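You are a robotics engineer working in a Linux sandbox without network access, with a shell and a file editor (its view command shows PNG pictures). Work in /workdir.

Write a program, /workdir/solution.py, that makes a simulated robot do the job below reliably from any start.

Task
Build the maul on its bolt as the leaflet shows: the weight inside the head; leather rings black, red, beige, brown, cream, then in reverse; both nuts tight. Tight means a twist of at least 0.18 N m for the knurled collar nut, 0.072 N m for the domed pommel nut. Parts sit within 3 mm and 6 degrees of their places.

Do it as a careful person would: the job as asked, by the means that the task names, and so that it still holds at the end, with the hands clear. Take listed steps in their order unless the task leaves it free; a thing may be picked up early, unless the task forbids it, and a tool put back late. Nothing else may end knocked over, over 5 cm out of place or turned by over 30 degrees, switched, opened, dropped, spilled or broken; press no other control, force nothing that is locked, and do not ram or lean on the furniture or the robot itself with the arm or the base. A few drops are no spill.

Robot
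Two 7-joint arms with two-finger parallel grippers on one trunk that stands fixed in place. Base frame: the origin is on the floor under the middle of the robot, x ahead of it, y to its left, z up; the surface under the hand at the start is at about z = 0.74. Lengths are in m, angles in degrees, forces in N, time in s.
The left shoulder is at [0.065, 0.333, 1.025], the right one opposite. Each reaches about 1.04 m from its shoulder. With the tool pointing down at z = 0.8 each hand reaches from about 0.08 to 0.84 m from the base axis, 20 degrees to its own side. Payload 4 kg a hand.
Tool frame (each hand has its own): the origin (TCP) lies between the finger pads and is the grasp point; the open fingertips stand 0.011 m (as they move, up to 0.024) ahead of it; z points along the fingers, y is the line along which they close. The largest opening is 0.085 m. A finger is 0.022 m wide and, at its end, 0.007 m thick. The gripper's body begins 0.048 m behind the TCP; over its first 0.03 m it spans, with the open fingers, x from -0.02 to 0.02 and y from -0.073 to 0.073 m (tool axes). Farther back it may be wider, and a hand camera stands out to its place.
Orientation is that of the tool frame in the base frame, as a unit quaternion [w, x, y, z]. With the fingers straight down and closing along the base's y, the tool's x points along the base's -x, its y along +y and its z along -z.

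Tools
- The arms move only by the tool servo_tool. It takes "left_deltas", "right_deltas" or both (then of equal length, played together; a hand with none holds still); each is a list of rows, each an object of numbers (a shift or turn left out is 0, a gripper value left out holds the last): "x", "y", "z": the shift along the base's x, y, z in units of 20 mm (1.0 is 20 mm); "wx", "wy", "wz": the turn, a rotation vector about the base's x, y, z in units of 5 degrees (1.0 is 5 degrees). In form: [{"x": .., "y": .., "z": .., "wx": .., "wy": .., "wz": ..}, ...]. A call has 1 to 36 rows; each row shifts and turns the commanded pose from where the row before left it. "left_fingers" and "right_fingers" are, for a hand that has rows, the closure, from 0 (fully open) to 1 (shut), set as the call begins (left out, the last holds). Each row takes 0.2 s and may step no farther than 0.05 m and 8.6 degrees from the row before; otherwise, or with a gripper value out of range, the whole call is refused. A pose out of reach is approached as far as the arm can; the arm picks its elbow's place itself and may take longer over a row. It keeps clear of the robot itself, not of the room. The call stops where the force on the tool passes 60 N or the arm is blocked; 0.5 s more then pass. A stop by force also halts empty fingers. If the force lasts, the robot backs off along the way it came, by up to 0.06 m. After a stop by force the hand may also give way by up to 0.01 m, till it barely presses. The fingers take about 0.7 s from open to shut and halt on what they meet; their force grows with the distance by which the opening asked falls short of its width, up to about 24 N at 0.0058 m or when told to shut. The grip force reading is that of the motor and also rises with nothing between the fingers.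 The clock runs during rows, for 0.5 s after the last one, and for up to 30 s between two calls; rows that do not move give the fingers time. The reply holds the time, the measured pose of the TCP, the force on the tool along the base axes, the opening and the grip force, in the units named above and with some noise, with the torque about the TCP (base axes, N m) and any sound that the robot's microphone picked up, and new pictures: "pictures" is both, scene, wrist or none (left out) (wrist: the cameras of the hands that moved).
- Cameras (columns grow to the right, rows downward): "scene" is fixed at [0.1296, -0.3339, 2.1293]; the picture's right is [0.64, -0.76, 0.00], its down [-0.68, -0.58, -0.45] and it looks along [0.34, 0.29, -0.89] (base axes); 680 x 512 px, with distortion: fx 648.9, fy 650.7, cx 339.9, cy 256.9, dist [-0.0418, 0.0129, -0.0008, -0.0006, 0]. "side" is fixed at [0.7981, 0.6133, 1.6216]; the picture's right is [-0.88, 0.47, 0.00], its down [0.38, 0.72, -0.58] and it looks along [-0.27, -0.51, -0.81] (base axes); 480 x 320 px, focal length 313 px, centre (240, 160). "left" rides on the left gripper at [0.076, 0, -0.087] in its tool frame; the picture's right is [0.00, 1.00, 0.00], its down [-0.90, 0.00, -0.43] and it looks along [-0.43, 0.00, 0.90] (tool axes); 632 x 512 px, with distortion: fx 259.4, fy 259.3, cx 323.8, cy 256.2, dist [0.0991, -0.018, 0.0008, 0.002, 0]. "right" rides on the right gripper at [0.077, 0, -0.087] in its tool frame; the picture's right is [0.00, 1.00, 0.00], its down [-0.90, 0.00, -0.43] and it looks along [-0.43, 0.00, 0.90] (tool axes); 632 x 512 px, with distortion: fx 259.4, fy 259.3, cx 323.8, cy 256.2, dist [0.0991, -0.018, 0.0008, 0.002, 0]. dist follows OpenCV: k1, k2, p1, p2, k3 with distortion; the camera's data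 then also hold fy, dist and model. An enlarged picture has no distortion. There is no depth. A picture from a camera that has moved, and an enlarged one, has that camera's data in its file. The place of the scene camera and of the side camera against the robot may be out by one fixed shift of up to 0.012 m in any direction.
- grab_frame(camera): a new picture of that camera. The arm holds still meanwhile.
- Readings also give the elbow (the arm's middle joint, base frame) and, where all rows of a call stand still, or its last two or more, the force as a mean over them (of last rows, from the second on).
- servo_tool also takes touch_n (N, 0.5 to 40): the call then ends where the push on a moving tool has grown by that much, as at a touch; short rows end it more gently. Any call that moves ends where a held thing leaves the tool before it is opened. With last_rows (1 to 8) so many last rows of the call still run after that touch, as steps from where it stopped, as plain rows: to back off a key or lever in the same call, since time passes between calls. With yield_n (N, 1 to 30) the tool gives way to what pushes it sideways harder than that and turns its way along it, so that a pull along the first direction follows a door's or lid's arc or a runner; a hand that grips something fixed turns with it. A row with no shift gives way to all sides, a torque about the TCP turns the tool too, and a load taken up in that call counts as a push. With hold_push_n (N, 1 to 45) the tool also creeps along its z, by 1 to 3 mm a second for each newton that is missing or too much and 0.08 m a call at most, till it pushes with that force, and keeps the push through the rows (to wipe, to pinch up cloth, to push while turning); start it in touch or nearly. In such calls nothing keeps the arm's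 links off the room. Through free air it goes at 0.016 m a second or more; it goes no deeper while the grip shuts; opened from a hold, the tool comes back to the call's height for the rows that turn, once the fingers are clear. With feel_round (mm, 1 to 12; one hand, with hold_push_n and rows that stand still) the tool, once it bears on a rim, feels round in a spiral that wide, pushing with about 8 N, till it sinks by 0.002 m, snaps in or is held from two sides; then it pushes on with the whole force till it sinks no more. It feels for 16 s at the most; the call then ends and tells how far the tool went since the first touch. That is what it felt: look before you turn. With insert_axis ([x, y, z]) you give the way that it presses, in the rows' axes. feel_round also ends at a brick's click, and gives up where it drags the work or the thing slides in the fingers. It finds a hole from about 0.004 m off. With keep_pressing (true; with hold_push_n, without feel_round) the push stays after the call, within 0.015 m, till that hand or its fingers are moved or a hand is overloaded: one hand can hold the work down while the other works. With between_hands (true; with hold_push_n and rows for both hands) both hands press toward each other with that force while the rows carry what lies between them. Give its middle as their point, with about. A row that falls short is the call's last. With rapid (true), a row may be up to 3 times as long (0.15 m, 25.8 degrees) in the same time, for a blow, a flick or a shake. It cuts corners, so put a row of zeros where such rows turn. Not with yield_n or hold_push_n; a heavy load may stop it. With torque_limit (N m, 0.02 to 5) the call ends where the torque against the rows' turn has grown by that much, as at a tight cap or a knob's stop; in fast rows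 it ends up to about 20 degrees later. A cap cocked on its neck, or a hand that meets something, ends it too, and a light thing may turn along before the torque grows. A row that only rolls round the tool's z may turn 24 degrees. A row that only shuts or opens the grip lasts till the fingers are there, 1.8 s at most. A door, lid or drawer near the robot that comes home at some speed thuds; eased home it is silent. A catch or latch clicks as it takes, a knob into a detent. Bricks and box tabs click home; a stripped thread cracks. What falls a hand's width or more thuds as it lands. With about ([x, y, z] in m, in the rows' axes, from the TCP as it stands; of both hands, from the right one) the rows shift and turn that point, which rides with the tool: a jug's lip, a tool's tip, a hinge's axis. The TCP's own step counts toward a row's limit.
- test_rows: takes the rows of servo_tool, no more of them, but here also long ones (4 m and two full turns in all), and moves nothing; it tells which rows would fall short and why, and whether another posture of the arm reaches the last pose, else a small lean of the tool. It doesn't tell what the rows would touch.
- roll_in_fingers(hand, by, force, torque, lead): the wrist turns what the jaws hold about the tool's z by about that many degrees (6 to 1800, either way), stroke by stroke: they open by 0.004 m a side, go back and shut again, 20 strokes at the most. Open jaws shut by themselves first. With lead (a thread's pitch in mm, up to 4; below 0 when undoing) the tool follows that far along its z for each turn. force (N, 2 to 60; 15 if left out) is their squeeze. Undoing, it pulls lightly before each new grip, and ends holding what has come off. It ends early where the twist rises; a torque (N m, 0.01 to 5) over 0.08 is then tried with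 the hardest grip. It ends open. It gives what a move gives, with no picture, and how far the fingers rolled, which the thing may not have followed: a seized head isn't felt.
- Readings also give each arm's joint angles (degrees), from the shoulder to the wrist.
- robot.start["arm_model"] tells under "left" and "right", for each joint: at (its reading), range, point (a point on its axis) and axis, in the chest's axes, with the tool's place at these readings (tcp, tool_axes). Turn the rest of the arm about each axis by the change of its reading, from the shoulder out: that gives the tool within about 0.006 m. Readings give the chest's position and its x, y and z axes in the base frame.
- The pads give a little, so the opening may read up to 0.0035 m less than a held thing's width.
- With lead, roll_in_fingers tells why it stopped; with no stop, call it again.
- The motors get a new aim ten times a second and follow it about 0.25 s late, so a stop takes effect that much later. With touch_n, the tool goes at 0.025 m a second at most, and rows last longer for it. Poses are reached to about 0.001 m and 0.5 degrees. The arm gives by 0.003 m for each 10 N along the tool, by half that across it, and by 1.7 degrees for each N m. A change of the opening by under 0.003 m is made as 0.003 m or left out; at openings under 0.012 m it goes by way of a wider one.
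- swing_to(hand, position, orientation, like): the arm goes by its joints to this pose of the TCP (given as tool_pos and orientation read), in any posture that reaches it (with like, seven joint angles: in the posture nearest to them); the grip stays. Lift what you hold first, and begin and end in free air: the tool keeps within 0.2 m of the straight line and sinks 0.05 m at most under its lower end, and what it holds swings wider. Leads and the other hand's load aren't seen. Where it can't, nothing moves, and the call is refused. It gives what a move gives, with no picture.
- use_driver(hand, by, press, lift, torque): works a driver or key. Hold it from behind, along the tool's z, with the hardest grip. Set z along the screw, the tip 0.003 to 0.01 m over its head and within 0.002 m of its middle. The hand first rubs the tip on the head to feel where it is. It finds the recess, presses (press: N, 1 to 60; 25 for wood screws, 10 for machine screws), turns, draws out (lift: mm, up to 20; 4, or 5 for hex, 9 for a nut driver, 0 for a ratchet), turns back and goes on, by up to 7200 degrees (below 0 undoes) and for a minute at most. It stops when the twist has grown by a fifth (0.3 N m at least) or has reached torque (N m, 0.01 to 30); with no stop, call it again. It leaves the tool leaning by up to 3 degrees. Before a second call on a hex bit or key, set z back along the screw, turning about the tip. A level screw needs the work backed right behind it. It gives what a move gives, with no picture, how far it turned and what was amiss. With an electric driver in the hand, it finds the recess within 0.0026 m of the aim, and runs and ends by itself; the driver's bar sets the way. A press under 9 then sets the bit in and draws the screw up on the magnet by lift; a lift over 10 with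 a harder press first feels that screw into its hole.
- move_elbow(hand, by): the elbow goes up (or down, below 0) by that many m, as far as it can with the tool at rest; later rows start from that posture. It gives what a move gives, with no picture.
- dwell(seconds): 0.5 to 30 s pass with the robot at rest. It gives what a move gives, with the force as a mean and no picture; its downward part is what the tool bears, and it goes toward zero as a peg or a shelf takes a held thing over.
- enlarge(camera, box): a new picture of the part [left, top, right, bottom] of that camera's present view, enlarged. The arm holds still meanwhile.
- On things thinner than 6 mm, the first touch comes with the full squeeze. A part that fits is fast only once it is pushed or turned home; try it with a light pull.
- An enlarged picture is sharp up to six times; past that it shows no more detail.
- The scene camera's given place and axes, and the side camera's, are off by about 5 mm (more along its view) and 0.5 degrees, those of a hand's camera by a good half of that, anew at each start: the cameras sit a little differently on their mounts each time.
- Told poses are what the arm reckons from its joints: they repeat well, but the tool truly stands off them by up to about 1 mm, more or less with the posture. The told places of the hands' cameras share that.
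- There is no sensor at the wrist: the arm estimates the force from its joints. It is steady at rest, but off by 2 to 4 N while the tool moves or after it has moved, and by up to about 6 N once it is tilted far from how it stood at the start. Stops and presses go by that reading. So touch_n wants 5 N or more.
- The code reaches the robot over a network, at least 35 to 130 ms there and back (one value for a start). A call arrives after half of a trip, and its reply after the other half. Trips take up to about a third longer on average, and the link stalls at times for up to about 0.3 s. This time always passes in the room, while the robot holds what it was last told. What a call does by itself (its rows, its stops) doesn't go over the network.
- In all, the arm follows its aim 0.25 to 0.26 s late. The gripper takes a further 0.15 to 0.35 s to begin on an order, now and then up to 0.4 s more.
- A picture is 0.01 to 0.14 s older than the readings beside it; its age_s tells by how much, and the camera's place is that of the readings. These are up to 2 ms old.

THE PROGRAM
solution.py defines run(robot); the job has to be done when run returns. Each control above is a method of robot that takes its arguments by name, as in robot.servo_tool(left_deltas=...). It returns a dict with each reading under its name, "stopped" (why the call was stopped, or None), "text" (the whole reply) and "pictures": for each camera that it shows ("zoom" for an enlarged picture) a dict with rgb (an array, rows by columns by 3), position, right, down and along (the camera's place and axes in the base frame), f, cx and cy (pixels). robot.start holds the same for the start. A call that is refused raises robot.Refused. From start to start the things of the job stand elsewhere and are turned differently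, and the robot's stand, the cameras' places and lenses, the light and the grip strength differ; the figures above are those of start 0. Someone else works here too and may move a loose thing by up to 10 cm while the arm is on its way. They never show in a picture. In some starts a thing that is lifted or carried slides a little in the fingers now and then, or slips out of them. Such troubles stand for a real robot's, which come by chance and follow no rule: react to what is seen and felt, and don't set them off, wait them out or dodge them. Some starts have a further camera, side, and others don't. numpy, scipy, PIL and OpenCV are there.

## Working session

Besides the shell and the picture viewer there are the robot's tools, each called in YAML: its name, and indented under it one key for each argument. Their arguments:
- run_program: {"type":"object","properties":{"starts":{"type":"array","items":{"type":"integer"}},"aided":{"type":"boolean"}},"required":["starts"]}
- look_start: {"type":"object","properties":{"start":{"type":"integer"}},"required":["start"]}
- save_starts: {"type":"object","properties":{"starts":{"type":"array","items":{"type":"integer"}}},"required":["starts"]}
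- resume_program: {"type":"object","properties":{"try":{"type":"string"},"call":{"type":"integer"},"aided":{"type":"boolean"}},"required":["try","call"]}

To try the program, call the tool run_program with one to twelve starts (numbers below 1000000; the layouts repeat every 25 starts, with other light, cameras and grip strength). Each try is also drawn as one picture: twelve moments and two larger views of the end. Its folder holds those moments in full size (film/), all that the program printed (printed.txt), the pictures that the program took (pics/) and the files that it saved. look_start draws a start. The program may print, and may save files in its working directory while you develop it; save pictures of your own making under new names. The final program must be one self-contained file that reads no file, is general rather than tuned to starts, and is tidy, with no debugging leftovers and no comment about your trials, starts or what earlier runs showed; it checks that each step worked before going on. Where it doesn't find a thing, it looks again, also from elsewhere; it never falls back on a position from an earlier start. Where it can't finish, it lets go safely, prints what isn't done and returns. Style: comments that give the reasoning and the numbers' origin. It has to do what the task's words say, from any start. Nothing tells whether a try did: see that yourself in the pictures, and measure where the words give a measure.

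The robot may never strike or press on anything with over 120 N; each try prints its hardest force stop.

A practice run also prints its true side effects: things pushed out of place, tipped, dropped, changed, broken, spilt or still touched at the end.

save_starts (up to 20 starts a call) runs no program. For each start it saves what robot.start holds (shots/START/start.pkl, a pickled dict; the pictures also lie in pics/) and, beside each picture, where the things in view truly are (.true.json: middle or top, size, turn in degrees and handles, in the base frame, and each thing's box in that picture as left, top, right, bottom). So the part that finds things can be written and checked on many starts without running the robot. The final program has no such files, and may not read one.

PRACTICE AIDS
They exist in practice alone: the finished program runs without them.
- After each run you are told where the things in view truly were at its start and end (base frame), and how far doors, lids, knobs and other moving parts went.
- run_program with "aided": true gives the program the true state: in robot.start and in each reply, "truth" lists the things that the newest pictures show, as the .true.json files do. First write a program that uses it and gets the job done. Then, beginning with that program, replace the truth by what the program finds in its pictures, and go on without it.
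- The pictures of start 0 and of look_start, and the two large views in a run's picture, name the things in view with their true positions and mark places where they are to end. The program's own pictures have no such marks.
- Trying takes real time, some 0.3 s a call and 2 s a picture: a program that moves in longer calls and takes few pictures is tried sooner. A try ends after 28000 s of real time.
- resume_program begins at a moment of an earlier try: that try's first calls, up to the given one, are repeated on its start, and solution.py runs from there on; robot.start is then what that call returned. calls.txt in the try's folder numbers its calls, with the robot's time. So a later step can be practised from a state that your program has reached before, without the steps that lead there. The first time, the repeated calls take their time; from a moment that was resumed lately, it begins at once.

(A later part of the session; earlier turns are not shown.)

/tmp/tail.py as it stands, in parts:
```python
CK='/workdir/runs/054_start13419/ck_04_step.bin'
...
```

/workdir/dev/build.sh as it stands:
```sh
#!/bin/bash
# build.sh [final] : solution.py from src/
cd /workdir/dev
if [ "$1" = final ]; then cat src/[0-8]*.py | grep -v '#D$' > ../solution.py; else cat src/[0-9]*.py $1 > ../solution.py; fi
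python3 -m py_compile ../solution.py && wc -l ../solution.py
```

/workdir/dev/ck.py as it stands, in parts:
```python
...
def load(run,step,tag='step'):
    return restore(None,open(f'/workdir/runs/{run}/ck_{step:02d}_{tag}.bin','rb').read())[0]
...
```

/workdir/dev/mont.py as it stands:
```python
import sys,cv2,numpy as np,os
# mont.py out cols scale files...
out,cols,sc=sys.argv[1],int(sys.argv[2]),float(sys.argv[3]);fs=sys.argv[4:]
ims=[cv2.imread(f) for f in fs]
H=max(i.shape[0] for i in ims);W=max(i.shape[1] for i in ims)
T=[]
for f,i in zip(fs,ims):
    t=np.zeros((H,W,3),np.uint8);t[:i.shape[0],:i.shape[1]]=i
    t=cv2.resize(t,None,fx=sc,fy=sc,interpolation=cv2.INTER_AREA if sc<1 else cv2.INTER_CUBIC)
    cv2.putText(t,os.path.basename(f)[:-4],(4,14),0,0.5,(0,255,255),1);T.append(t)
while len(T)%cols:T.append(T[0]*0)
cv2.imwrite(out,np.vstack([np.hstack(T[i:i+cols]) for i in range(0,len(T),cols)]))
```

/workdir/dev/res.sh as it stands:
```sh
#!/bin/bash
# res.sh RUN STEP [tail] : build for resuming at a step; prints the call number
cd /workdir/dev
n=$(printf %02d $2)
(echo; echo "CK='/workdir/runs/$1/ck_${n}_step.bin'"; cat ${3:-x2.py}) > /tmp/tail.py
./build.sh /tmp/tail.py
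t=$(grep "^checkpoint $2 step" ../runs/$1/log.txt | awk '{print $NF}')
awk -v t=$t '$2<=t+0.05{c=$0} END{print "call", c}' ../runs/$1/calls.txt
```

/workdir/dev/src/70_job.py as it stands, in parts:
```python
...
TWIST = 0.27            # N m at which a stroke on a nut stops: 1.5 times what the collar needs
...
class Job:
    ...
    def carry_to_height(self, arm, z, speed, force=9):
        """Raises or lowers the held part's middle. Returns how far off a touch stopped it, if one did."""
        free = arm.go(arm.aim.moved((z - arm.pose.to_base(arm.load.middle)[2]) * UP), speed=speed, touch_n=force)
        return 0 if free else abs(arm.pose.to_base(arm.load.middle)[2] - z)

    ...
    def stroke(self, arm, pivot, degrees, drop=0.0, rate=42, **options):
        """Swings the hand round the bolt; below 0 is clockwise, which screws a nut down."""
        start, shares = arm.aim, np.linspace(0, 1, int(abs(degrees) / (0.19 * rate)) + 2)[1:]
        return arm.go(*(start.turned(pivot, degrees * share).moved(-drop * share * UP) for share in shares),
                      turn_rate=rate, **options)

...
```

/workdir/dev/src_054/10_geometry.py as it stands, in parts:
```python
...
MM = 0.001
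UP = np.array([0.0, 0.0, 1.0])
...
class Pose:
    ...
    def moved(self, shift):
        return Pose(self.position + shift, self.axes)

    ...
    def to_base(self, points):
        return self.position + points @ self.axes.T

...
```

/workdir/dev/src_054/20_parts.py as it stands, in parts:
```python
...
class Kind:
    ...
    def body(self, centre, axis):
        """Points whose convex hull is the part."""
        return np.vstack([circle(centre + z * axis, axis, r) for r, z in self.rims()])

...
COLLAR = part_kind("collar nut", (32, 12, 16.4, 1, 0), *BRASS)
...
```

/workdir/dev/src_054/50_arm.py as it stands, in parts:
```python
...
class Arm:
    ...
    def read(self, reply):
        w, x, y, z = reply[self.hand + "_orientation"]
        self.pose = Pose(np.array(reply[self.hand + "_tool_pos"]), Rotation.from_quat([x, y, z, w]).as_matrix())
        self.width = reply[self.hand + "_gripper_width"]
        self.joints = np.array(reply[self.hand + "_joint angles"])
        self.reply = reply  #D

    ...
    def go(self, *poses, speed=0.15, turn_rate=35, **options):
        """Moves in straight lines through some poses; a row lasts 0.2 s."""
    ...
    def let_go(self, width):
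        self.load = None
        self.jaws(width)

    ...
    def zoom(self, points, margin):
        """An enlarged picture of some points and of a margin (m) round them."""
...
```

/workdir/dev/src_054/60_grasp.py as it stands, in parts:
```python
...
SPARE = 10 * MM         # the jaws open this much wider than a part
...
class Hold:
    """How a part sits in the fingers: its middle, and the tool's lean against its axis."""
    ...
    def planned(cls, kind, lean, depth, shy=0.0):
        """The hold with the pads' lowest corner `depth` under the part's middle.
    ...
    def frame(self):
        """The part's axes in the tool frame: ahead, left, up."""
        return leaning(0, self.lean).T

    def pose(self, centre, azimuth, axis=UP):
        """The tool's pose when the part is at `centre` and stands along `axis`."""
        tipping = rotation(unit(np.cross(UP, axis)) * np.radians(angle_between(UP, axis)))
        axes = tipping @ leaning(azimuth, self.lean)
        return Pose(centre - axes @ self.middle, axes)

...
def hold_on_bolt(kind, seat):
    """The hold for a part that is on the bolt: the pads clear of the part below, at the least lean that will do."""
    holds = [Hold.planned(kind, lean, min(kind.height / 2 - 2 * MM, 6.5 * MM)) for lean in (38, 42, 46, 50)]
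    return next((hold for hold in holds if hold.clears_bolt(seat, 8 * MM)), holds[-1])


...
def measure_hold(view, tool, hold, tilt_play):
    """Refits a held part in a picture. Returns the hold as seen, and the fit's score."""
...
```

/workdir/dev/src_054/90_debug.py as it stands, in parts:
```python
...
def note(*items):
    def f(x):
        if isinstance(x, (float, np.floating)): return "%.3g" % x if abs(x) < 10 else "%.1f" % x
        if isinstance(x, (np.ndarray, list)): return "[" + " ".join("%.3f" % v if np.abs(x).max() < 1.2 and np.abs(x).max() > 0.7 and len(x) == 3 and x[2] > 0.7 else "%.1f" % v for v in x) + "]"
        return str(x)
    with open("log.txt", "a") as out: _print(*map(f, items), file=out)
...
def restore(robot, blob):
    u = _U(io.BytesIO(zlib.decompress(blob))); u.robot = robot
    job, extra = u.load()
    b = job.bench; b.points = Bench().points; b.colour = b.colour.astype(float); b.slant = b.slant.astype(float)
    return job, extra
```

resume_program:
  try: "054_start13419"
  call: 226
  aided: true

```text
start 13419: the program ran to its end; ended at 362 s after 8 calls; force stops 0; side effects: none; picture: runs/056_start13419/film.png
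truly, at the start (base frame, m): brass head plate middle [0.635, 0.274, 0.759], turned -90.0 degrees; nylon head middle [0.775, 0.306, 0.772], turned 4.0 degrees; brass head plate middle [0.725, 0.194, 0.759], turned -90.0 degrees; steel weight middle [0.588, 0.12, 0.774], turned 110.0 degrees; black leather ring middle [0.501, -0.466, 0.751], turned 136.0 degrees; red leather ring middle [0.404, 0.246, 0.745], turned -76.0 degrees; beige leather ring middle [0.727, -0.212, 0.753], turned 53.0 degrees; brown leather ring middle [0.651, 0.098, 0.753], turned -68.0 degrees; cream leather ring middle [0.654, -0.307, 0.753], turned 52.0 degrees; cream leather ring middle [0.5, 0.322, 0.751], turned -125.0 degrees; brown leather ring middle [0.39, -0.24, 0.745], turned 164.0 degrees; beige leather ring middle [0.767, -0.456, 0.75], turned -80.0 degrees; red leather ring middle [0.491, -0.259, 0.753], turned 170.0 degrees; black leather ring middle [0.522, 0.25, 0.753], turned 96.0 degrees; butt washer middle [0.625, -0.415, 0.758], turned -90.0 degrees; knurled collar nut middle [0.636, 0.178, 0.754], turned 31.0 degrees
truly, at the end (base frame, m): brass head plate middle [0.625, -0.07, 0.825], turned -28.0 degrees; nylon head middle [0.626, -0.07, 0.796], turned -49.0 degrees; brass head plate middle [0.626, -0.07, 0.767], turned -115.0 degrees; black leather ring middle [0.501, -0.466, 0.751], turned 136.0 degrees; red leather ring middle [0.404, 0.246, 0.745], turned -76.0 degrees; beige leather ring middle [0.727, -0.212, 0.753], turned 53.0 degrees; brown leather ring middle [0.651, 0.098, 0.753], turned -68.0 degrees; cream leather ring middle [0.654, -0.307, 0.753], turned 52.0 degrees; cream leather ring middle [0.5, 0.322, 0.751], turned -125.0 degrees; brown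 leather ring middle [0.39, -0.24, 0.745], turned 164.0 degrees; beige leather ring middle [0.767, -0.456, 0.75], turned -80.0 degrees; red leather ring middle [0.491, -0.259, 0.753], turned 170.0 degrees; black leather ring middle [0.522, 0.25, 0.753], turned 96.0 degrees; butt washer middle [0.625, -0.415, 0.758], turned -90.0 degrees; knurled collar nut middle [0.625, -0.07, 0.834], turned -58.0 degrees; domed pommel nut middle [0.684, -0.367, 0.757], turned -43.0 degrees
```

```bash
cd /workdir; cat runs/056_start13419/log.txt; ls runs/056_start13419/pics | tail -12; python3 dev/mont.py view/m.png 2 1.0 runs/056_start13419/pics/*zoom.png 2>&1 | tail -1
```

```text
start {'name': 'knurled collar nut', 'centre': [0.628, -0.071, 0.849], 'yaw': -23.0, 'tilt': 1, 'foot_top_z': [0.842, 0.855]}
start tool [625.2 -62.2 864.4] [0.8 -2.8 -2.0] [0.1 -0.0 -0.1] 31.6
centre [628.3 -70.6 845.1]
seen [0.358 0.296 0.820] 48.8 0.513
stroke {'name': 'knurled collar nut', 'centre': [0.628, -0.071, 0.848], 'yaw': -57.0, 'tilt': 1, 'foot_top_z': [0.842, 0.855]}
stroke tool [629.8 -62.0 864.2] [-0.3 -0.8 -2.8] [-0.1 -0.0 -0.1] 31.6
open {'name': 'knurled collar nut', 'centre': [0.625, -0.07, 0.834], 'yaw': -58.0, 'tilt': 0, 'foot_top_z': [0.828, 0.84]}
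open tool [630.2 -62.3 863.5] [-0.3 -1.8 -1.9] [-0.1 -0.0 -0.1] 41.6
later {'name': 'knurled collar nut', 'centre': [0.625, -0.07, 0.834], 'yaw': -58.0, 'tilt': 0, 'foot_top_z': [0.828, 0.84]}
later tool [630.2 -62.3 863.5] [-0.3 -1.8 -1.9] [-0.1 -0.0 -0.1] 41.6
265_left.json
265_left.png
266_zoom.json
266_zoom.png
268_left.json
268_left.png
270_left.json
270_left.png
272_left.json
272_left.png
```

```bash
cd /workdir; python3 dev/mont.py view/m.png 3 0.9 runs/054_start13419/pics/252_zoom.png runs/054_start13419/pics/257_zoom.png runs/056_start13419/pics/266_zoom.png; for f in runs/054_start13419/pics/252_zoom runs/054_start13419/pics/257_zoom runs/056_start13419/pics/266_zoom; do cat $f.json | tr -d ' \n' | cut -c1-420; echo; done; grep -h "in hand\|line up\|lowered\|on bolt\|^tip\|=====" runs/054_start13419/log.txt | head -60
```

```text
{"position":[0.6101,0.1844,0.9381],"right":[-0.2615,-0.9652,0.0009],"down":[-0.8781,0.2376,-0.4153],"along":[0.4006,-0.1094,-0.9097],"f":1340.3,"cx":323.1,"cy":-41.3,"age_s":0.027}

{"position":[0.6273,-0.071,1.1074],"right":[-0.5779,-0.8162,-0.0006],"down":[-0.7425,0.5261,-0.4147],"along":[0.3388,-0.2391,-0.91],"f":986.0,"cx":319.5,"cy":-21.6,"age_s":0.035}

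{"position":[0.6198,-0.0468,0.9788],"right":[-0.935,-0.3547,-0.0022],"down":[-0.3222,0.8519,-0.4129],"along":[0.1484,-0.3854,-0.9108],"f":1330.5,"cx":320.4,"cy":-68.9,"age_s":0.02}

tip [626.2 -70.6 955.5] 0.969
tip [625.5 -71.0 955.5] 0.973
tip [626.9 -70.7 955.5] 0.95
tip [626.6 -71.0 955.5] 0.932
===== 0 brass plate 57.5 41.7
in hand [-2.4 -0.1 -0.4] 50.2 0.878 w 0.0476 
line up [0.7 0.0 -2.9] 50.7 0.812 tip [0.1 0.2 0.0] 0.827
  lowered 953.5 short 0 F [0.9 -0.3 -3.3] 
  lowered 846.0 short 0 F [-0.1 -0.8 -3.9] 
  lowered 838.0 short 0 F [-0.8 -0.7 -0.5] 
  lowered 768.6 short 0 F [-2.3 -0.1 0.9] 
on bolt [1.0 -0.0 -0.4] 0.549 
===== 1 steel weight 102.1 41.7
in hand [-2.3 -0.0 -0.6] 49.8 0.869 w 0.0296 
line up [-0.5 -0.0 -4.3] 47.8 0.804 tip [0.5 -0.1 -0.0] 0.889
  lowered 976.3 short 0 F [2.2 -0.1 -2.3] 
  lowered 868.8 short 0 F [2.2 0.3 -2.3] 
  lowered 860.8 short 0 F [1.4 -0.6 0.4] 
  lowered 796.5 short 0 F [-2.7 1.5 0.4] 
on bolt [0.4 0.3 0.3] 0.626 
===== 2 nylon head 146.7 41.7
in hand [-1.7 0.0 -0.9] 49.9 0.715 w 0.052 
line up [0.0 -0.0 -0.1] 49.9 0.687 tip [0.0 0.2 -0.0] 0.766
  lowered 976.5 short 0 F [1.3 -1.1 -1.8] 
  lowered 869.0 short 0 F [3.0 0.2 0.1] 
  lowered 861.0 short 0 F [2.0 0.5 -1.6] 
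  lowered 850.6 short 0 F [1.9 1.8 -1.4] 
  lowered 842.6 short 0 F [1.0 2.3 5.0] 
  lowered 796.7 short 49.3 F [2.3 1.2 -1.3] 
line up [-0.3 0.0 0.2] 55.4 0.68 tip [-0.1 -0.2 0.0] 0.765
  lowered 976.5 short 0 F [2.9 -0.6 0.8] 
  lowered 869.0 short 0 F [1.1 -1.5 -1.0] 
  lowered 861.0 short 0 F [1.2 -0.6 -1.9] 
  lowered 850.6 short 0 F [1.1 0.9 -0.5] 
  lowered 842.6 short 0 F [0.8 -0.2 -1.9] 
  lowered 796.7 short 0 F [1.1 0.3 -0.6] 
on bolt [0.7 -0.1 0.6] 0.639 
===== 3 brass plate 220.7 41.7
in hand [-2.7 0.1 -0.8] 50.2 0.899 w 0.0476 
in hand [-0.8 -0.0 -0.5] 51.4 0.897 w 0.0476 
line up [0.0 0.0 -0.2] 52.1 0.808 tip [0.0 -0.0 0.0] 0.787
  lowered 953.5 short 0 F [1.7 -0.8 -1.0] 
  lowered 846.0 short 0 F [1.7 -1.3 -0.1] 
  lowered 838.0 short 0 F [0.3 -1.1 1.4] 
  lowered 829.3 short 0 F [-0.8 -0.1 -1.7] 
on bolt [-0.7 0.0 -0.1] 0.597 
===== 4 collar nut 303.0 41.7
in hand [-2.9 -0.1 -0.3] 50.0 0.88 w 0.0316 
line up [0.0 -0.0 -0.0] 49.9 0.882 tip [-0.2 0.0 0.0] 0.877
  lowered 956.5 short 0 F [0.1 -0.8 -1.6] 
  lowered 849.0 short 0 F [1.0 0.3 0.6] 
  lowered 845.0 short 0 F [1.2 -0.1 1.8] 
on bolt [-0.444 0.519 0.764] 0.633 
```

View /workdir/view/m.png

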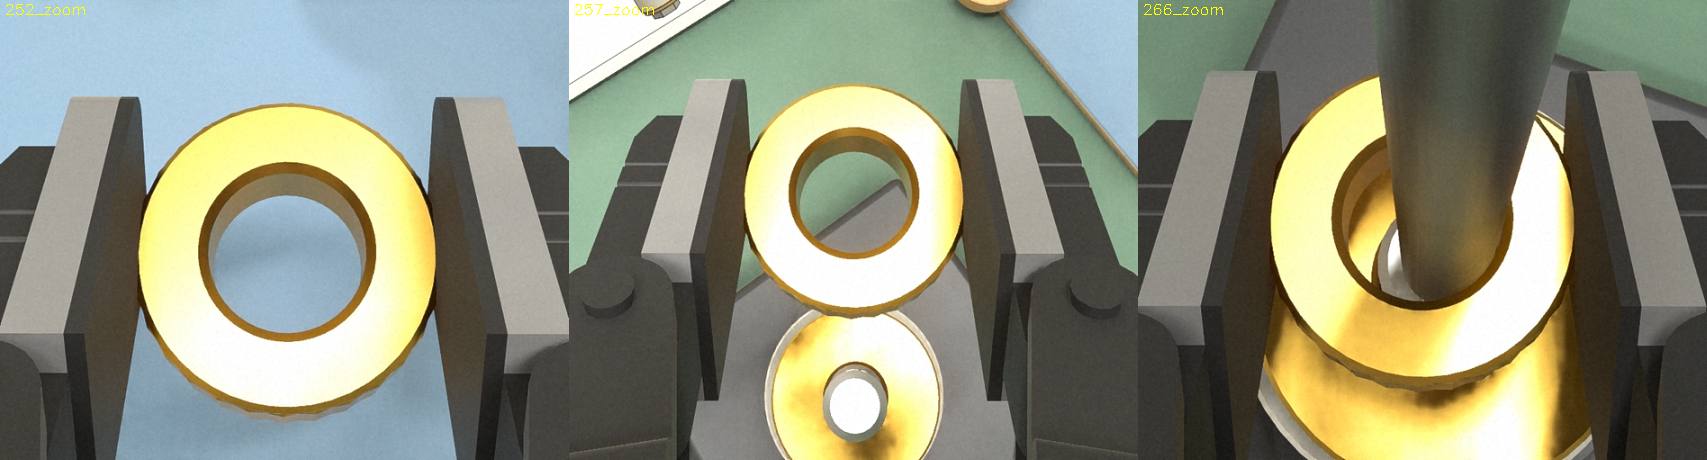

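```bash
cd /workdir/dev; cat > x12.py <<'E'

def show(robot, arm, tag):
    r = robot.grab_frame(camera="left")
    for t in r.get("truth", []):
        if "collar" in t["name"] or "bolt" in t["name"]:
            note(tag, {k: v for k, v in t.items() if k not in ("box", "size", "handles", "name")})
    note(tag, "believed", arm.pose.to_base(arm.load.middle) * 1000 if arm.load else "", arm.reply["left_wrist_force"], arm.reply["left_moment"], arm.width * 1000)

def run(robot):
    job, extra = restore(robot, open(CK, "rb").read())
    for a in job.arms: a.read(robot.start); a.aim = a.pose
    arm = job.left
    hold = Hold.planned(COLLAR, 50, 4.5 * MM)
    hold.middle = hold.middle + hold.frame @ np.array([-2.9, -0.1, -0.3]) * MM
    arm.load = hold
    note("tip", job.tips[arm] * 1000)
    show(robot, arm, "start")
    for z, speed, force in ((0.9565, 0.008, 9), (0.849, 0.025, 9), (0.845, 0.008, 6)):
        job.carry_to_height(arm, z, speed, force)
        show(robot, arm, "at %.4f" % z)
    centre = arm.pose.to_base(hold.middle)
    job.stroke(arm, centre, -34, 0.19 * MM, 42, torque_limit=0.8)
    show(robot, arm, "stroke")
    arm.let_go(COLLAR.diameter + SPARE)
    show(robot, arm, "open")
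E
./res.sh 054_start13419 4 x12.py
```

```text
1880 ../solution.py
call 190 303.0 s servo_tool
```

resume_program:
  try: "054_start13419"
  call: 222
  aided: true

```text
start 13419: the program ran to its end; ended at 360 s after 11 calls; force stops 0; side effects: none; picture: runs/057_start13419/film.png
truly, at the start (base frame, m): brass head plate middle [0.635, 0.274, 0.759], turned -90.0 degrees; nylon head middle [0.775, 0.306, 0.772], turned 4.0 degrees; brass head plate middle [0.725, 0.194, 0.759], turned -90.0 degrees; steel weight middle [0.588, 0.12, 0.774], turned 110.0 degrees; black leather ring middle [0.501, -0.466, 0.751], turned 136.0 degrees; red leather ring middle [0.404, 0.246, 0.745], turned -76.0 degrees; beige leather ring middle [0.727, -0.212, 0.753], turned 53.0 degrees; brown leather ring middle [0.651, 0.098, 0.753], turned -68.0 degrees; cream leather ring middle [0.654, -0.307, 0.753], turned 52.0 degrees; cream leather ring middle [0.5, 0.322, 0.751], turned -125.0 degrees; brown leather ring middle [0.39, -0.24, 0.745], turned 164.0 degrees; beige leather ring middle [0.767, -0.456, 0.75], turned -80.0 degrees; red leather ring middle [0.491, -0.259, 0.753], turned 170.0 degrees; black leather ring middle [0.522, 0.25, 0.753], turned 96.0 degrees; butt washer middle [0.625, -0.415, 0.758], turned -90.0 degrees; knurled collar nut middle [0.636, 0.178, 0.754], turned 31.0 degrees
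truly, at the end (base frame, m): brass head plate middle [0.626, -0.07, 0.825], turned -27.0 degrees; nylon head middle [0.626, -0.07, 0.796], turned -49.0 degrees; brass head plate middle [0.626, -0.07, 0.767], turned -116.0 degrees; steel weight middle [0.626, -0.07, 0.796], turned 100.0 degrees; black leather ring middle [0.501, -0.466, 0.751], turned 136.0 degrees; red leather ring middle [0.404, 0.246, 0.745], turned -76.0 degrees; beige leather ring middle [0.727, -0.212, 0.753], turned 53.0 degrees; brown leather ring middle [0.651, 0.098, 0.753], turned -68.0 degrees; cream leather ring middle [0.654, -0.307, 0.753], turned 52.0 degrees; cream leather ring middle [0.5, 0.322, 0.751], turned -125.0 degrees; brown leather ring middle [0.39, -0.24, 0.745], turned 164.0 degrees; beige leather ring middle [0.767, -0.456, 0.75], turned -80.0 degrees; red leather ring middle [0.491, -0.259, 0.753], turned 170.0 degrees; black leather ring middle [0.522, 0.25, 0.753], turned 96.0 degrees; butt washer middle [0.625, -0.415, 0.758], turned -90.0 degrees; knurled collar nut middle [0.625, -0.07, 0.846], turned -23.0 degrees
```

```bash
cd /workdir; cat runs/057_start13419/log.txt
```

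```text
tip [627.3 -70.8 955.5]
start {'centre': [0.628, -0.071, 0.965], 'yaw': 11.0, 'tilt': 0, 'foot_top_z': [0.959, 0.971]}
start believed [627.4 -70.9 964.6] [1.5 -0.6 -2.6] [0.0 0.1 -0.1] 31.6
at 0.9565 {'centre': [0.627, -0.071, 0.957], 'yaw': 11.0, 'tilt': 0, 'foot_top_z': [0.951, 0.963]}
at 0.9565 believed [626.9 -70.9 956.7] [-0.1 -0.6 -0.8] [0.1 0.1 -0.0] 31.6
at 0.8490 {'centre': [0.627, -0.071, 0.849], 'yaw': 11.0, 'tilt': 0, 'foot_top_z': [0.843, 0.855]}
at 0.8490 believed [626.6 -71.2 849.2] [3.0 -1.5 -1.1] [0.4 0.1 -0.1] 31.6
   miss [-0.9 0.2 1.6] 3 0.008
at 0.8450 {'centre': [0.627, -0.071, 0.846], 'yaw': 11.0, 'tilt': 1, 'foot_top_z': [0.84, 0.852]}
at 0.8450 believed [626.5 -70.7 846.2] [0.8 -1.9 0.8] [0.4 0.1 -0.1] 31.6
   miss [-1.3 1.0 1.4] 5 0.15
stroke {'centre': [0.626, -0.07, 0.846], 'yaw': -23.0, 'tilt': 0, 'foot_top_z': [0.84, 0.852]}
stroke believed [625.8 -70.3 845.8] [-1.6 -0.8 0.0] [0.1 0.2 -0.0] 31.6
open {'centre': [0.625, -0.07, 0.846], 'yaw': -23.0, 'tilt': 0, 'foot_top_z': [0.84, 0.852]}
open believed  [0.8 -2.2 -2.9] [0.0 0.0 -0.0] 41.6
```

```bash
cd /workdir/dev; cat > x13.py <<'E'

def show(robot, arm, tag):
    r = robot.grab_frame(camera="left")
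    for t in r.get("truth", []):
        if "collar" in t["name"] or "bolt" in t["name"]:
            note(tag, {k: v for k, v in t.items() if k not in ("box", "size", "handles", "name")})
    note(tag, "believed", arm.pose.to_base(arm.load.middle) * 1000 if arm.load else "", arm.reply["left_wrist_force"], arm.reply["left_moment"], arm.width * 1000)

def run(robot):
    job, extra = restore(robot, open(CK, "rb").read())
    for a in job.arms: a.read(robot.start); a.aim = a.pose
    arm = job.left
    hold = Hold.planned(COLLAR, 50, 4.5 * MM)
    hold.middle = hold.middle + hold.frame @ np.array([-2.9, -0.1, -0.3]) * MM
    arm.load = hold
    note(robot.start["text"])
    show(robot, arm, "start")
    view = arm.zoom(arm.pose.to_base(COLLAR.body(hold.middle, hold.frame[:, 2])), 0.008)
    seen, score = measure_hold(view, arm.pose, hold, 4)
    note("seen", (seen.middle - hold.middle) @ hold.frame * 1000, seen.lean, score)
E
./res.sh 054_start13419 4 x13.py
```

```text
1875 ../solution.py
call 190 303.0 s servo_tool
```

resume_program:
  try: "054_start13419"
  call: 225
  aided: true

```text
start 13419: the program ran to its end; ended at 355 s after 2 calls; force stops 0; side effects: maul collar is still touched; picture: runs/058_start13419/film.png
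truly, at the start (base frame, m): brass head plate middle [0.635, 0.274, 0.759], turned -90.0 degrees; nylon head middle [0.775, 0.306, 0.772], turned 4.0 degrees; brass head plate middle [0.725, 0.194, 0.759], turned -90.0 degrees; steel weight middle [0.588, 0.12, 0.774], turned 110.0 degrees; black leather ring middle [0.501, -0.466, 0.751], turned 136.0 degrees; red leather ring middle [0.404, 0.246, 0.745], turned -76.0 degrees; beige leather ring middle [0.727, -0.212, 0.753], turned 53.0 degrees; brown leather ring middle [0.651, 0.098, 0.753], turned -68.0 degrees; cream leather ring middle [0.654, -0.307, 0.753], turned 52.0 degrees; cream leather ring middle [0.5, 0.322, 0.751], turned -125.0 degrees; brown leather ring middle [0.39, -0.24, 0.745], turned 164.0 degrees; beige leather ring middle [0.767, -0.456, 0.75], turned -80.0 degrees; red leather ring middle [0.491, -0.259, 0.753], turned 170.0 degrees; black leather ring middle [0.522, 0.25, 0.753], turned 96.0 degrees; butt washer middle [0.625, -0.415, 0.758], turned -90.0 degrees; knurled collar nut middle [0.636, 0.178, 0.754], turned 31.0 degrees
truly, at the end (base frame, m): brass head plate middle [0.625, -0.07, 0.825], turned -28.0 degrees; nylon head middle [0.626, -0.07, 0.796], turned -49.0 degrees; brass head plate middle [0.626, -0.07, 0.767], turned -115.0 degrees; black leather ring middle [0.501, -0.466, 0.751], turned 136.0 degrees; red leather ring middle [0.404, 0.246, 0.745], turned -76.0 degrees; beige leather ring middle [0.727, -0.212, 0.753], turned 53.0 degrees; brown leather ring middle [0.651, 0.098, 0.753], turned -68.0 degrees; cream leather ring middle [0.654, -0.307, 0.753], turned 52.0 degrees; cream leather ring middle [0.5, 0.322, 0.751], turned -125.0 degrees; brown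 leather ring middle [0.39, -0.24, 0.745], turned 164.0 degrees; beige leather ring middle [0.767, -0.456, 0.75], turned -80.0 degrees; red leather ring middle [0.491, -0.259, 0.753], turned 170.0 degrees; black leather ring middle [0.522, 0.25, 0.753], turned 96.0 degrees; butt washer middle [0.625, -0.415, 0.758], turned -90.0 degrees; knurled collar nut middle [0.628, -0.071, 0.846], turned 11.0 degrees; domed pommel nut middle [0.684, -0.367, 0.757], turned -43.0 degrees
```

```bash
cd /workdir; cat runs/058_start13419/log.txt
```

```text
t: 355.2
left_tool_pos: [0.6208, -0.0657, 0.8652]
left_orientation: [0.128, 0.863, -0.276, 0.403]
left_wrist_force: [1.2, -0.1, 1.8]
left_moment: [0.29, 0.15, -0.01]
left_gripper_width: 0.0316
left_grasp_force: 37.4
left_joint angles: [33.9, 43.0, -1.6, 105.9, -1.3, -18.9, 2.3]
left_elbow: [0.3008, 0.1741, 1.333]
right_tool_pos: [0.4005, -0.4106, 1.0499]
right_orientation: [0.002, 0.995, 0.0, 0.105]
right_wrist_force: [-0.5, -0.8, 0.2]
right_moment: [-0.14, 0.19, -0.08]
right_gripper_width: 0.0853
right_grasp_force: 0.0
right_joint angles: [-13.7, -1.8, 2.7, 109.0, -3.5, 61.3, 17.7]
right_elbow: [0.0461, -0.332, 1.445]
left joints allow a turn about the tool's z of: [340.0, -340.0]
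chest position: [0.0, -0.0001, 1.0248]
chest axes: [[1.0, 0.0, 0.0], [0.0, 1.0, 0.0], [0.0, 0.0, 1.0]]
start {'centre': [0.628, -0.071, 0.846], 'yaw': 11.0, 'tilt': 0, 'foot_top_z': [0.84, 0.852]}
start believed [628.1 -71.0 845.9] [1.2 -0.1 1.8] [0.3 0.1 -0.0] 31.6
seen [-0.1 0.0 0.1] 50.4 0.671
```

```bash
cd /workdir/dev; cat > x14.py <<'E'

def show(robot, arm, tag):
    r = robot.grab_frame(camera="left")
    out = []
    for t in r.get("truth", []):
        if t["centre"][2] > 0.762 and abs(t["centre"][1] + 0.07) < 0.02:
            out.append("%s %s yaw %s tilt %s" % (t["name"].split()[-2], t["centre"], t["yaw"], t.get("tilt")))
    note(tag, "z", arm.pose.to_base(arm.load.middle)[2] * 1000 if arm.load else "", "F", arm.reply["left_wrist_force"], "M", str(arm.reply["left_moment"]), "|", "; ".join(out))

def run(robot):
    job, extra = restore(robot, open(CK, "rb").read())
    for a in job.arms: a.read(robot.start); a.aim = a.pose
    arm = job.left
    arm.load = hold = hold_on_bolt(COLLAR, job.seat)
    note("width", arm.width)
    show(robot, arm, "start")
    centre = arm.pose.to_base(hold.middle)
    for i in range(2):
        free = job.stroke(arm, centre, -17, 0, 10, torque_limit=TWIST)
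        show(robot, arm, "stroke %s" % free)
    for i in range(12):
        arm.go(arm.aim.moved(2 * MM * UP), speed=0.01)
        arm.read(robot.dwell(seconds=0.5))
        show(robot, arm, "up")
    for i in range(12):
        arm.go(arm.aim.moved(-2 * MM * UP), speed=0.01, touch_n=12)
        arm.read(robot.dwell(seconds=0.5))
        show(robot, arm, "down")
E
./res.sh 054_start13419 4 x14.py; sed -n 232,239p ../runs/054_start13419/calls.txt
```

```text
1883 ../solution.py
call 190 303.0 s servo_tool
232 367.3 s servo_tool
233 369.4 s servo_tool
234 371.3 s swing_to
235 373.1 s servo_tool
236 374.4 s servo_tool
237 376.1 s servo_tool
238 382.7 s servo_tool
239 384.8 s servo_tool
```

resume_program:
  try: "054_start13419"
  call: 237
  aided: true

```text
start 13419: the program ran to its end; ended at 427 s after 77 calls; force stops 0; side effects: maul collar is still touched; picture: runs/059_start13419/film.png
truly, at the start (base frame, m): brass head plate middle [0.635, 0.274, 0.759], turned -90.0 degrees; nylon head middle [0.775, 0.306, 0.772], turned 4.0 degrees; brass head plate middle [0.725, 0.194, 0.759], turned -90.0 degrees; steel weight middle [0.588, 0.12, 0.774], turned 110.0 degrees; black leather ring middle [0.501, -0.466, 0.751], turned 136.0 degrees; red leather ring middle [0.404, 0.246, 0.745], turned -76.0 degrees; beige leather ring middle [0.727, -0.212, 0.753], turned 53.0 degrees; brown leather ring middle [0.651, 0.098, 0.753], turned -68.0 degrees; cream leather ring middle [0.654, -0.307, 0.753], turned 52.0 degrees; cream leather ring middle [0.5, 0.322, 0.751], turned -125.0 degrees; brown leather ring middle [0.39, -0.24, 0.745], turned 164.0 degrees; beige leather ring middle [0.767, -0.456, 0.75], turned -80.0 degrees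; red leather ring middle [0.491, -0.259, 0.753], turned 170.0 degrees; black leather ring middle [0.522, 0.25, 0.753], turned 96.0 degrees; butt washer middle [0.625, -0.415, 0.758], turned -90.0 degrees; knurled collar nut middle [0.636, 0.178, 0.754], turned 31.0 degrees
truly, at the end (base frame, m): brass head plate middle [0.626, -0.069, 0.825], turned -28.0 degrees; nylon head middle [0.626, -0.07, 0.796], turned -49.0 degrees; brass head plate middle [0.626, -0.07, 0.767], turned -115.0 degrees; steel weight middle [0.626, -0.07, 0.796], turned 100.0 degrees; black leather ring middle [0.501, -0.466, 0.751], turned 136.0 degrees; red leather ring middle [0.404, 0.246, 0.745], turned -76.0 degrees; beige leather ring middle [0.727, -0.212, 0.753], turned 53.0 degrees; brown leather ring middle [0.651, 0.098, 0.753], turned -68.0 degrees; cream leather ring middle [0.654, -0.307, 0.753], turned 52.0 degrees; cream leather ring middle [0.5, 0.322, 0.751], turned -125.0 degrees; brown leather ring middle [0.39, -0.24, 0.745], turned 164.0 degrees; beige leather ring middle [0.767, -0.456, 0.75], turned -80.0 degrees; red leather ring middle [0.491, -0.259, 0.753], turned 170.0 degrees; black leather ring middle [0.522, 0.25, 0.753], turned 96.0 degrees; butt washer middle [0.625, -0.415, 0.758], turned -90.0 degrees; knurled collar nut middle [0.626, -0.07, 0.84], turned -61.0 degrees
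```

```bash
cd /workdir; cat runs/059_start13419/log.txt
```

```text
width 0.0316
start z 835.6 F [1.8 1.6 0.3] M [-0.18, 0.24, -0.42] | head [0.625, -0.07, 0.825] yaw -28.0 tilt 0; nylon [0.626, -0.07, 0.796] yaw -49.0 tilt 0; head [0.626, -0.07, 0.767] yaw -115.0 tilt 0; steel [0.626, -0.07, 0.796] yaw 100.0 tilt 0; collar [0.625, -0.069, 0.834] yaw -27.0 tilt 0
stroke True z 835.7 F [-1.0 -1.0 -2.0] M [-0.15, -0.1, -0.19] | head [0.625, -0.07, 0.825] yaw -28.0 tilt 0; nylon [0.626, -0.07, 0.796] yaw -49.0 tilt 0; head [0.626, -0.07, 0.767] yaw -115.0 tilt 0; collar [0.626, -0.069, 0.834] yaw -44.0 tilt 0
stroke True z 835.5 F [-2.3 -4.6 -1.2] M [0.05, 0.02, 0.03] | head [0.625, -0.069, 0.825] yaw -28.0 tilt 1; nylon [0.626, -0.07, 0.796] yaw -49.0 tilt 1; head [0.626, -0.07, 0.767] yaw -116.0 tilt 1; collar [0.626, -0.069, 0.834] yaw -61.0 tilt 0
   miss [0.1 -0.5 -2.0] 1 0.01
up z 836.9 F [-1.6 -3.6 -2.8] M [0.06, 0.01, 0.01] | head [0.625, -0.069, 0.825] yaw -28.0 tilt 0; nylon [0.626, -0.07, 0.796] yaw -49.0 tilt 0; head [0.626, -0.07, 0.767] yaw -116.0 tilt 0; steel [0.626, -0.07, 0.796] yaw 100.0 tilt 0; collar [0.626, -0.069, 0.835] yaw -61.0 tilt 0
up z 839.6 F [-1.5 -4.3 -0.6] M [0.02, -0.01, -0.1] | head [0.625, -0.069, 0.825] yaw -28.0 tilt 1; nylon [0.626, -0.069, 0.796] yaw -49.0 tilt 1; head [0.626, -0.07, 0.767] yaw -115.0 tilt 1; steel [0.626, -0.069, 0.796] yaw 100.0 tilt 1; collar [0.626, -0.069, 0.84] yaw -61.0 tilt 1
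   miss [-0.3 -0.4 -2.0] 1 0.01
up z 839.7 F [-1.7 -3.7 -6.3] M [0.01, 0.05, -0.11] | head [0.625, -0.069, 0.825] yaw -28.0 tilt 1; nylon [0.626, -0.069, 0.796] yaw -49.0 tilt 1; head [0.626, -0.07, 0.767] yaw -115.0 tilt 1; steel [0.626, -0.069, 0.796] yaw 100.0 tilt 1; collar [0.626, -0.069, 0.84] yaw -61.0 tilt 1
   miss [-0.2 -0.6 -3.9] 1 0.01
up z 840.3 F [-1.2 -2.6 -9.5] M [0.13, 0.06, -0.1] | head [0.626, -0.069, 0.826] yaw -28.0 tilt 1; nylon [0.626, -0.07, 0.797] yaw -49.0 tilt 1; head [0.626, -0.07, 0.768] yaw -115.0 tilt 1; steel [0.626, -0.069, 0.797] yaw 100.0 tilt 1; collar [0.626, -0.069, 0.841] yaw -61.0 tilt 1
   miss [0.0 -0.7 -2.7] 1 0.01
up z 843.3 F [-1.6 -1.6 -9.6] M [0.0, 0.21, -0.18] | head [0.626, -0.069, 0.829] yaw -28.0 tilt 1; nylon [0.627, -0.07, 0.8] yaw -49.0 tilt 1; head [0.626, -0.07, 0.771] yaw -115.0 tilt 1; steel [0.626, -0.07, 0.8] yaw 100.0 tilt 1; collar [0.626, -0.069, 0.844] yaw -61.0 tilt 1
   miss [-0.2 -0.4 -2.6] 1 0.01
up z 845.1 F [0.1 -1.3 -10.6] M [-0.08, 0.1, -0.17] | head [0.625, -0.069, 0.831] yaw -28.0 tilt 1; nylon [0.626, -0.069, 0.802] yaw -49.0 tilt 1; head [0.626, -0.07, 0.773] yaw -115.0 tilt 1; steel [0.626, -0.069, 0.802] yaw 100.0 tilt 1; collar [0.626, -0.069, 0.846] yaw -61.0 tilt 1
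   miss [-0.2 -0.9 -2.5] 1 0.01
up z 847.1 F [0.1 -1.1 -10.8] M [-0.04, 0.04, -0.14] | head [0.626, -0.069, 0.833] yaw -28.0 tilt 1; nylon [0.626, -0.07, 0.804] yaw -49.0 tilt 1; head [0.626, -0.07, 0.775] yaw -115.0 tilt 1; steel [0.626, -0.07, 0.804] yaw 100.0 tilt 1; collar [0.626, -0.069, 0.848] yaw -61.0 tilt 1
   miss [0.6 -0.7 -2.5] 1 0.01
up z 849.0 F [-0.3 -0.8 -10.6] M [-0.13, -0.15, -0.12] | head [0.626, -0.069, 0.835] yaw -28.0 tilt 1; nylon [0.627, -0.069, 0.806] yaw -49.0 tilt 1; head [0.626, -0.07, 0.777] yaw -115.0 tilt 1; steel [0.626, -0.069, 0.805] yaw 100.0 tilt 1; collar [0.626, -0.069, 0.85] yaw -61.0 tilt 1
   miss [0.0 -0.7 -2.5] 1 0.01
up z 850.8 F [-0.1 -0.5 -11.0] M [-0.24, -0.12, -0.14] | head [0.626, -0.069, 0.836] yaw -28.0 tilt 1; nylon [0.627, -0.07, 0.807] yaw -49.0 tilt 1; head [0.626, -0.07, 0.778] yaw -115.0 tilt 1; steel [0.627, -0.07, 0.807] yaw 100.0 tilt 1; collar [0.626, -0.069, 0.851] yaw -61.0 tilt 1
   miss [0.3 -0.3 -2.3] 1 0.01
up z 852.9 F [-0.7 -0.1 -11.2] M [-0.33, -0.24, -0.02] | head [0.626, -0.069, 0.839] yaw -28.0 tilt 1; nylon [0.627, -0.069, 0.81] yaw -49.0 tilt 1; head [0.627, -0.069, 0.781] yaw -115.0 tilt 1; steel [0.627, -0.069, 0.809] yaw 100.0 tilt 1; collar [0.626, -0.069, 0.853] yaw -61.0 tilt 1
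   miss [0.4 -0.8 -2.5] 1 0.01
up z 855.1 F [0.3 -0.5 -10.9] M [-0.27, -0.12, -0.11] | head [0.626, -0.069, 0.841] yaw -28.0 tilt 1; nylon [0.627, -0.069, 0.812] yaw -49.0 tilt 1; head [0.626, -0.07, 0.783] yaw -115.0 tilt 1; steel [0.626, -0.069, 0.811] yaw 100.0 tilt 1; collar [0.626, -0.069, 0.856] yaw -61.0 tilt 1
   miss [-0.1 -0.9 -2.4] 1 0.01
up z 856.8 F [-0.5 0.2 -11.1] M [-0.36, -0.15, -0.06] | head [0.626, -0.069, 0.842] yaw -28.0 tilt 1; nylon [0.627, -0.07, 0.813] yaw -49.0 tilt 1; head [0.626, -0.07, 0.784] yaw -115.0 tilt 1; steel [0.627, -0.07, 0.813] yaw 100.0 tilt 1; collar [0.626, -0.069, 0.857] yaw -61.0 tilt 1
   miss [0.1 -0.7 -2.8] 1 0.01
down z 854.9 F [-0.2 -0.9 -9.6] M [-0.05, -0.14, 0.03] | head [0.626, -0.069, 0.841] yaw -28.0 tilt 1; nylon [0.627, -0.07, 0.812] yaw -49.0 tilt 1; head [0.626, -0.07, 0.783] yaw -115.0 tilt 1; steel [0.627, -0.07, 0.812] yaw 100.0 tilt 1; collar [0.626, -0.069, 0.856] yaw -61.0 tilt 1
   miss [-0.4 -0.5 -3.2] 1 0.01
down z 852.7 F [0.4 -1.1 -8.9] M [0.07, -0.06, -0.02] | head [0.625, -0.069, 0.839] yaw -28.0 tilt 1; nylon [0.626, -0.069, 0.81] yaw -49.0 tilt 1; head [0.626, -0.07, 0.781] yaw -115.0 tilt 1; steel [0.626, -0.069, 0.809] yaw 100.0 tilt 1; collar [0.626, -0.069, 0.854] yaw -61.0 tilt 1
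   miss [0.5 -0.2 -3.2] 1 0.01
down z 850.9 F [0.0 -0.2 -10.0] M [-0.1, -0.12, -0.01] | head [0.626, -0.069, 0.837] yaw -28.0 tilt 1; nylon [0.627, -0.069, 0.808] yaw -49.0 tilt 1; head [0.627, -0.069, 0.779] yaw -115.0 tilt 1; steel [0.627, -0.069, 0.807] yaw 100.0 tilt 1; collar [0.627, -0.069, 0.851] yaw -61.0 tilt 1
   miss [-0.2 -0.4 -2.5] 1 0.01
down z 848.9 F [0.4 -0.2 -10.1] M [-0.17, 0.03, -0.03] | head [0.626, -0.069, 0.834] yaw -28.0 tilt 1; nylon [0.627, -0.07, 0.805] yaw -49.0 tilt 1; head [0.626, -0.07, 0.776] yaw -115.0 tilt 1; steel [0.626, -0.07, 0.805] yaw 100.0 tilt 1; collar [0.626, -0.069, 0.849] yaw -61.0 tilt 1
down z 848.5 F [-0.5 0.0 -7.2] M [-0.14, 0.04, 0.0] | head [0.626, -0.069, 0.834] yaw -28.0 tilt 1; nylon [0.627, -0.07, 0.805] yaw -49.0 tilt 1; head [0.626, -0.07, 0.776] yaw -115.0 tilt 1; steel [0.626, -0.07, 0.805] yaw 100.0 tilt 1; collar [0.626, -0.069, 0.849] yaw -61.0 tilt 1
   miss [-0.1 -0.4 -3.4] 1 0.01
down z 844.9 F [-1.1 -0.3 -9.3] M [-0.01, 0.11, 0.09] | head [0.626, -0.069, 0.831] yaw -28.0 tilt 1; nylon [0.626, -0.07, 0.802] yaw -49.0 tilt 1; head [0.626, -0.07, 0.773] yaw -115.0 tilt 1; steel [0.626, -0.07, 0.801] yaw 100.0 tilt 1; collar [0.626, -0.069, 0.846] yaw -61.0 tilt 1
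   miss [-0.3 -0.4 -3.1] 1 0.01
down z 842.8 F [0.7 -0.2 -9.5] M [-0.02, 0.07, 0.01] | head [0.625, -0.069, 0.828] yaw -28.0 tilt 1; nylon [0.626, -0.069, 0.799] yaw -49.0 tilt 1; head [0.626, -0.07, 0.77] yaw -115.0 tilt 1; steel [0.626, -0.069, 0.799] yaw 100.0 tilt 1; collar [0.626, -0.069, 0.843] yaw -61.0 tilt 1
   miss [0.0 -0.8 -2.1] 1 0.01
down z 841.4 F [-0.4 0.7 -8.9] M [-0.01, 0.08, 0.01] | head [0.626, -0.069, 0.827] yaw -28.0 tilt 1; nylon [0.626, -0.07, 0.798] yaw -49.0 tilt 1; head [0.626, -0.07, 0.769] yaw -115.0 tilt 1; steel [0.626, -0.07, 0.798] yaw 100.0 tilt 1; collar [0.626, -0.069, 0.842] yaw -61.0 tilt 1
   miss [0.2 -0.7 -1.9] 1 0.01
down z 839.7 F [-2.5 0.0 -7.4] M [-0.05, 0.1, 0.15] | head [0.626, -0.069, 0.825] yaw -28.0 tilt 1; nylon [0.627, -0.07, 0.796] yaw -49.0 tilt 1; head [0.626, -0.07, 0.767] yaw -115.0 tilt 1; steel [0.626, -0.07, 0.796] yaw 100.0 tilt 1; collar [0.626, -0.069, 0.84] yaw -61.0 tilt 1
down z 839.5 F [-1.4 -0.9 -2.3] M [0.04, 0.07, 0.13] | head [0.626, -0.069, 0.825] yaw -28.0 tilt 1; nylon [0.626, -0.07, 0.796] yaw -49.0 tilt 1; head [0.626, -0.07, 0.767] yaw -115.0 tilt 1; steel [0.626, -0.07, 0.796] yaw 100.0 tilt 1; collar [0.626, -0.069, 0.84] yaw -61.0 tilt 1
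   miss [0.0 -0.9 1.8] 1 0.01
down z 839.5 F [-2.5 -1.2 1.6] M [0.01, 0.1, 0.14] | head [0.626, -0.069, 0.825] yaw -28.0 tilt 1; nylon [0.626, -0.07, 0.796] yaw -49.0 tilt 1; head [0.626, -0.07, 0.767] yaw -115.0 tilt 1; steel [0.626, -0.07, 0.796] yaw 100.0 tilt 1; collar [0.626, -0.07, 0.84] yaw -61.0 tilt 1
   miss [-0.2 -0.9 3.8] 1 0.01
down z 839.5 F [-2.4 -1.5 3.7] M [0.01, 0.12, 0.14] | head [0.626, -0.069, 0.825] yaw -28.0 tilt 1; nylon [0.626, -0.07, 0.796] yaw -49.0 tilt 1; head [0.626, -0.07, 0.767] yaw -115.0 tilt 1; steel [0.626, -0.07, 0.796] yaw 100.0 tilt 1; collar [0.626, -0.07, 0.84] yaw -61.0 tilt 1
```

```bash
cd /workdir/dev; cat lib.py ck.py | head -60; grep -n "^def \|^class " src/30_vision.py src/35_partfit.py; grep -n "def refit_bolt_tip" -B22 -A10 src/35_partfit.py | cut -d- -f2-; grep -n "def best_fit" -A14 src/30_vision.py src/35_partfit.py | cut -d- -f3-
```

```text
import glob,json
exec(''.join(open(f).read() for f in sorted(glob.glob('/workdir/dev/src/[0-8]*.py'))),globals())
def note(*a): pass
def pic(f):
    from PIL import Image
    d=json.load(open(f[:-4]+'.json')); d['rgb']=np.array(Image.open(f).convert('RGB')); return d
from lib import *
import pickle,io,zlib
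exec(open('/workdir/dev/src/90_debug.py').read().split('import pickle')[1].split('\n',1)[1])
def note(*a): pass
def load(run,step,tag='step'):
    return restore(None,open(f'/workdir/runs/{run}/ck_{step:02d}_{tag}.bin','rb').read())[0]
def mapimg(b,sc=1.6):
    c=b.colour; g=np.exp(c[...,0])*90; im=np.dstack([g*np.exp(c[...,1]-.15),g,g*np.exp(c[...,2]-.1)]).clip(0,255).astype(np.uint8)
    im[b.slant>=90]=0
    im2=im.copy(); im2[b.thing]=(255,0,255); im2[b.fixed]=(80,80,80)
    x=slice(80,420); y=slice(120,780)
    return cv2.resize(np.vstack([im[x,y][::-1,::-1],im2[x,y][::-1,::-1]]),None,fx=sc,fy=sc,interpolation=cv2.INTER_NEAREST)
src/30_vision.py:5:def tone(rgb):
src/30_vision.py:16:class View:
src/30_vision.py:57:def circle(centre, axis, radius, count=60):
src/30_vision.py:63:def loop_edges(view, points, cue):
src/30_vision.py:73:def outline_edges(view, points, cue, count=90):
src/30_vision.py:83:def some(edges, keep):
src/30_vision.py:87:def joined(groups):
src/30_vision.py:91:def steps_along(view, pixels, normals, cues, reach):
src/30_vision.py:109:class Fit:
src/30_vision.py:120:def fit_edges(view, model, guess, play, tilt_play, reach, finest=1.0):
src/30_vision.py:154:def camera_offset(view, tool):
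src/35_partfit.py:3:def part_edges(view, kind, outline_cue):
src/35_partfit.py:30:def table_cue(kind):
src/35_partfit.py:34:def best_fit(view, model, guesses, play, tilt_play, reach):
src/35_partfit.py:39:def along_ray(eye, point, z):
src/35_partfit.py:44:def crossing(first, second):
src/35_partfit.py:51:def fit_upturned(view, kind, spot, floors):
src/35_partfit.py:67:def fit_loose_part(view, kind, spot, floors, tilted_like=None):
src/35_partfit.py:110:def refit_loose_part(view, kind, fit):
src/35_partfit.py:117:def fit_bolt_tip(view, guess, reach):
src/35_partfit.py:136:def peaks(image, size, least):
src/35_partfit.py:142:def refit_bolt_tip(view, guess):
    step = 0.25 * MM
    span = np.arange(-reach - 6 * MM, reach + 6 * MM, step)
    plane = guess + np.stack(np.meshgrid(span, span, [0], indexing="ij"), axis=-1)[:, :, 0]
    light = np.log(np.nan_to_num(view.sample(view.project(plane))[..., 1]) + 8)
    # The disc must outshine its chamfer on every side, which the hexagon's corners don't.
    inside = cv2.blur(light, (17, 17))
    rim = cv2.blur(light, (3, 3))
    shifts = np.round(circle(np.zeros(3), UP, (TIP_FACE + 0.6 * MM) / step, 16)[:, :2]).astype(int)
    contrast = np.mean([np.clip(inside - np.roll(rim, shift, (0, 1)), -0.1, 0.1) for shift in shifts], axis=0)
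    contrast -= np.sqrt(np.maximum(cv2.blur(light ** 2, (17, 17)) - inside ** 2, 0))
    contrast[np.linalg.norm(plane - guess, axis=2) > reach] = -np.inf
    guesses = [Fit(plane[cell], UP) for cell in peaks(contrast, 9, -1)[:5]]
    return best_fit(view, lambda centre, axis: loop_edges(view, circle(centre, axis, TIP_FACE), BRIGHTER),
                    guesses, [0.002, 0.002, 1e-5], 0.01, 0.5 * MM)


def peaks(image, size, least):
    """The cells that top all within `size` cells and reach `least`, highest first."""
    top = (image >= ndimage.maximum_filter(image, 2 * size + 1)) & (image > least)
    return sorted(zip(*np.nonzero(top)), key=lambda cell: -image[cell])


142:def refit_bolt_tip(view, guess):
    """The bolt's end near a known place, by its edges alone: with a hand above it, it is dark."""
    def model(centre, axis):
        face = circle(centre, UP, TIP_FACE)
        shank = [circle(centre - depth * UP, UP, SHANK) for depth in (SHANK - TIP_FACE, 6 * MM)]
        outline = outline_edges(view, np.vstack([face] + shank), ANY_EDGE, 60)
        return joined([loop_edges(view, face, ANY_EDGE), some(outline, outline[0][:, 2] > centre[2] - 5.5 * MM)])

    guesses = [Fit(point, UP) for point in np.vstack([guess, circle(guess, UP, 1.3 * MM, 6)])]
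    return best_fit(view, model, guesses, [0.002, 0.002, 1e-5], 0.01, 0.5 * MM)
src/35_partfit.py:34:def best_fit(view, model, guesses, play, tilt_play, reach):
    return max((fit_edges(view, model, guess, play, tilt_play, reach) for guess in guesses),
               key=lambda fit: fit.score)


def along_ray(eye, point, z):
    """The point at height z that an eye sees in line with the given one."""
    return eye + (point - eye) * (z - eye[2]) / (point[2] - eye[2])


def crossing(first, second):
    """The point on one fit's line of sight that is nearest to another's."""
    ray, other = first.centre - first.eye, second.centre - second.eye
    normal = np.cross(other, np.cross(ray, other))
    return first.eye + ray * ((second.eye - first.eye) @ normal) / (ray @ normal)
```

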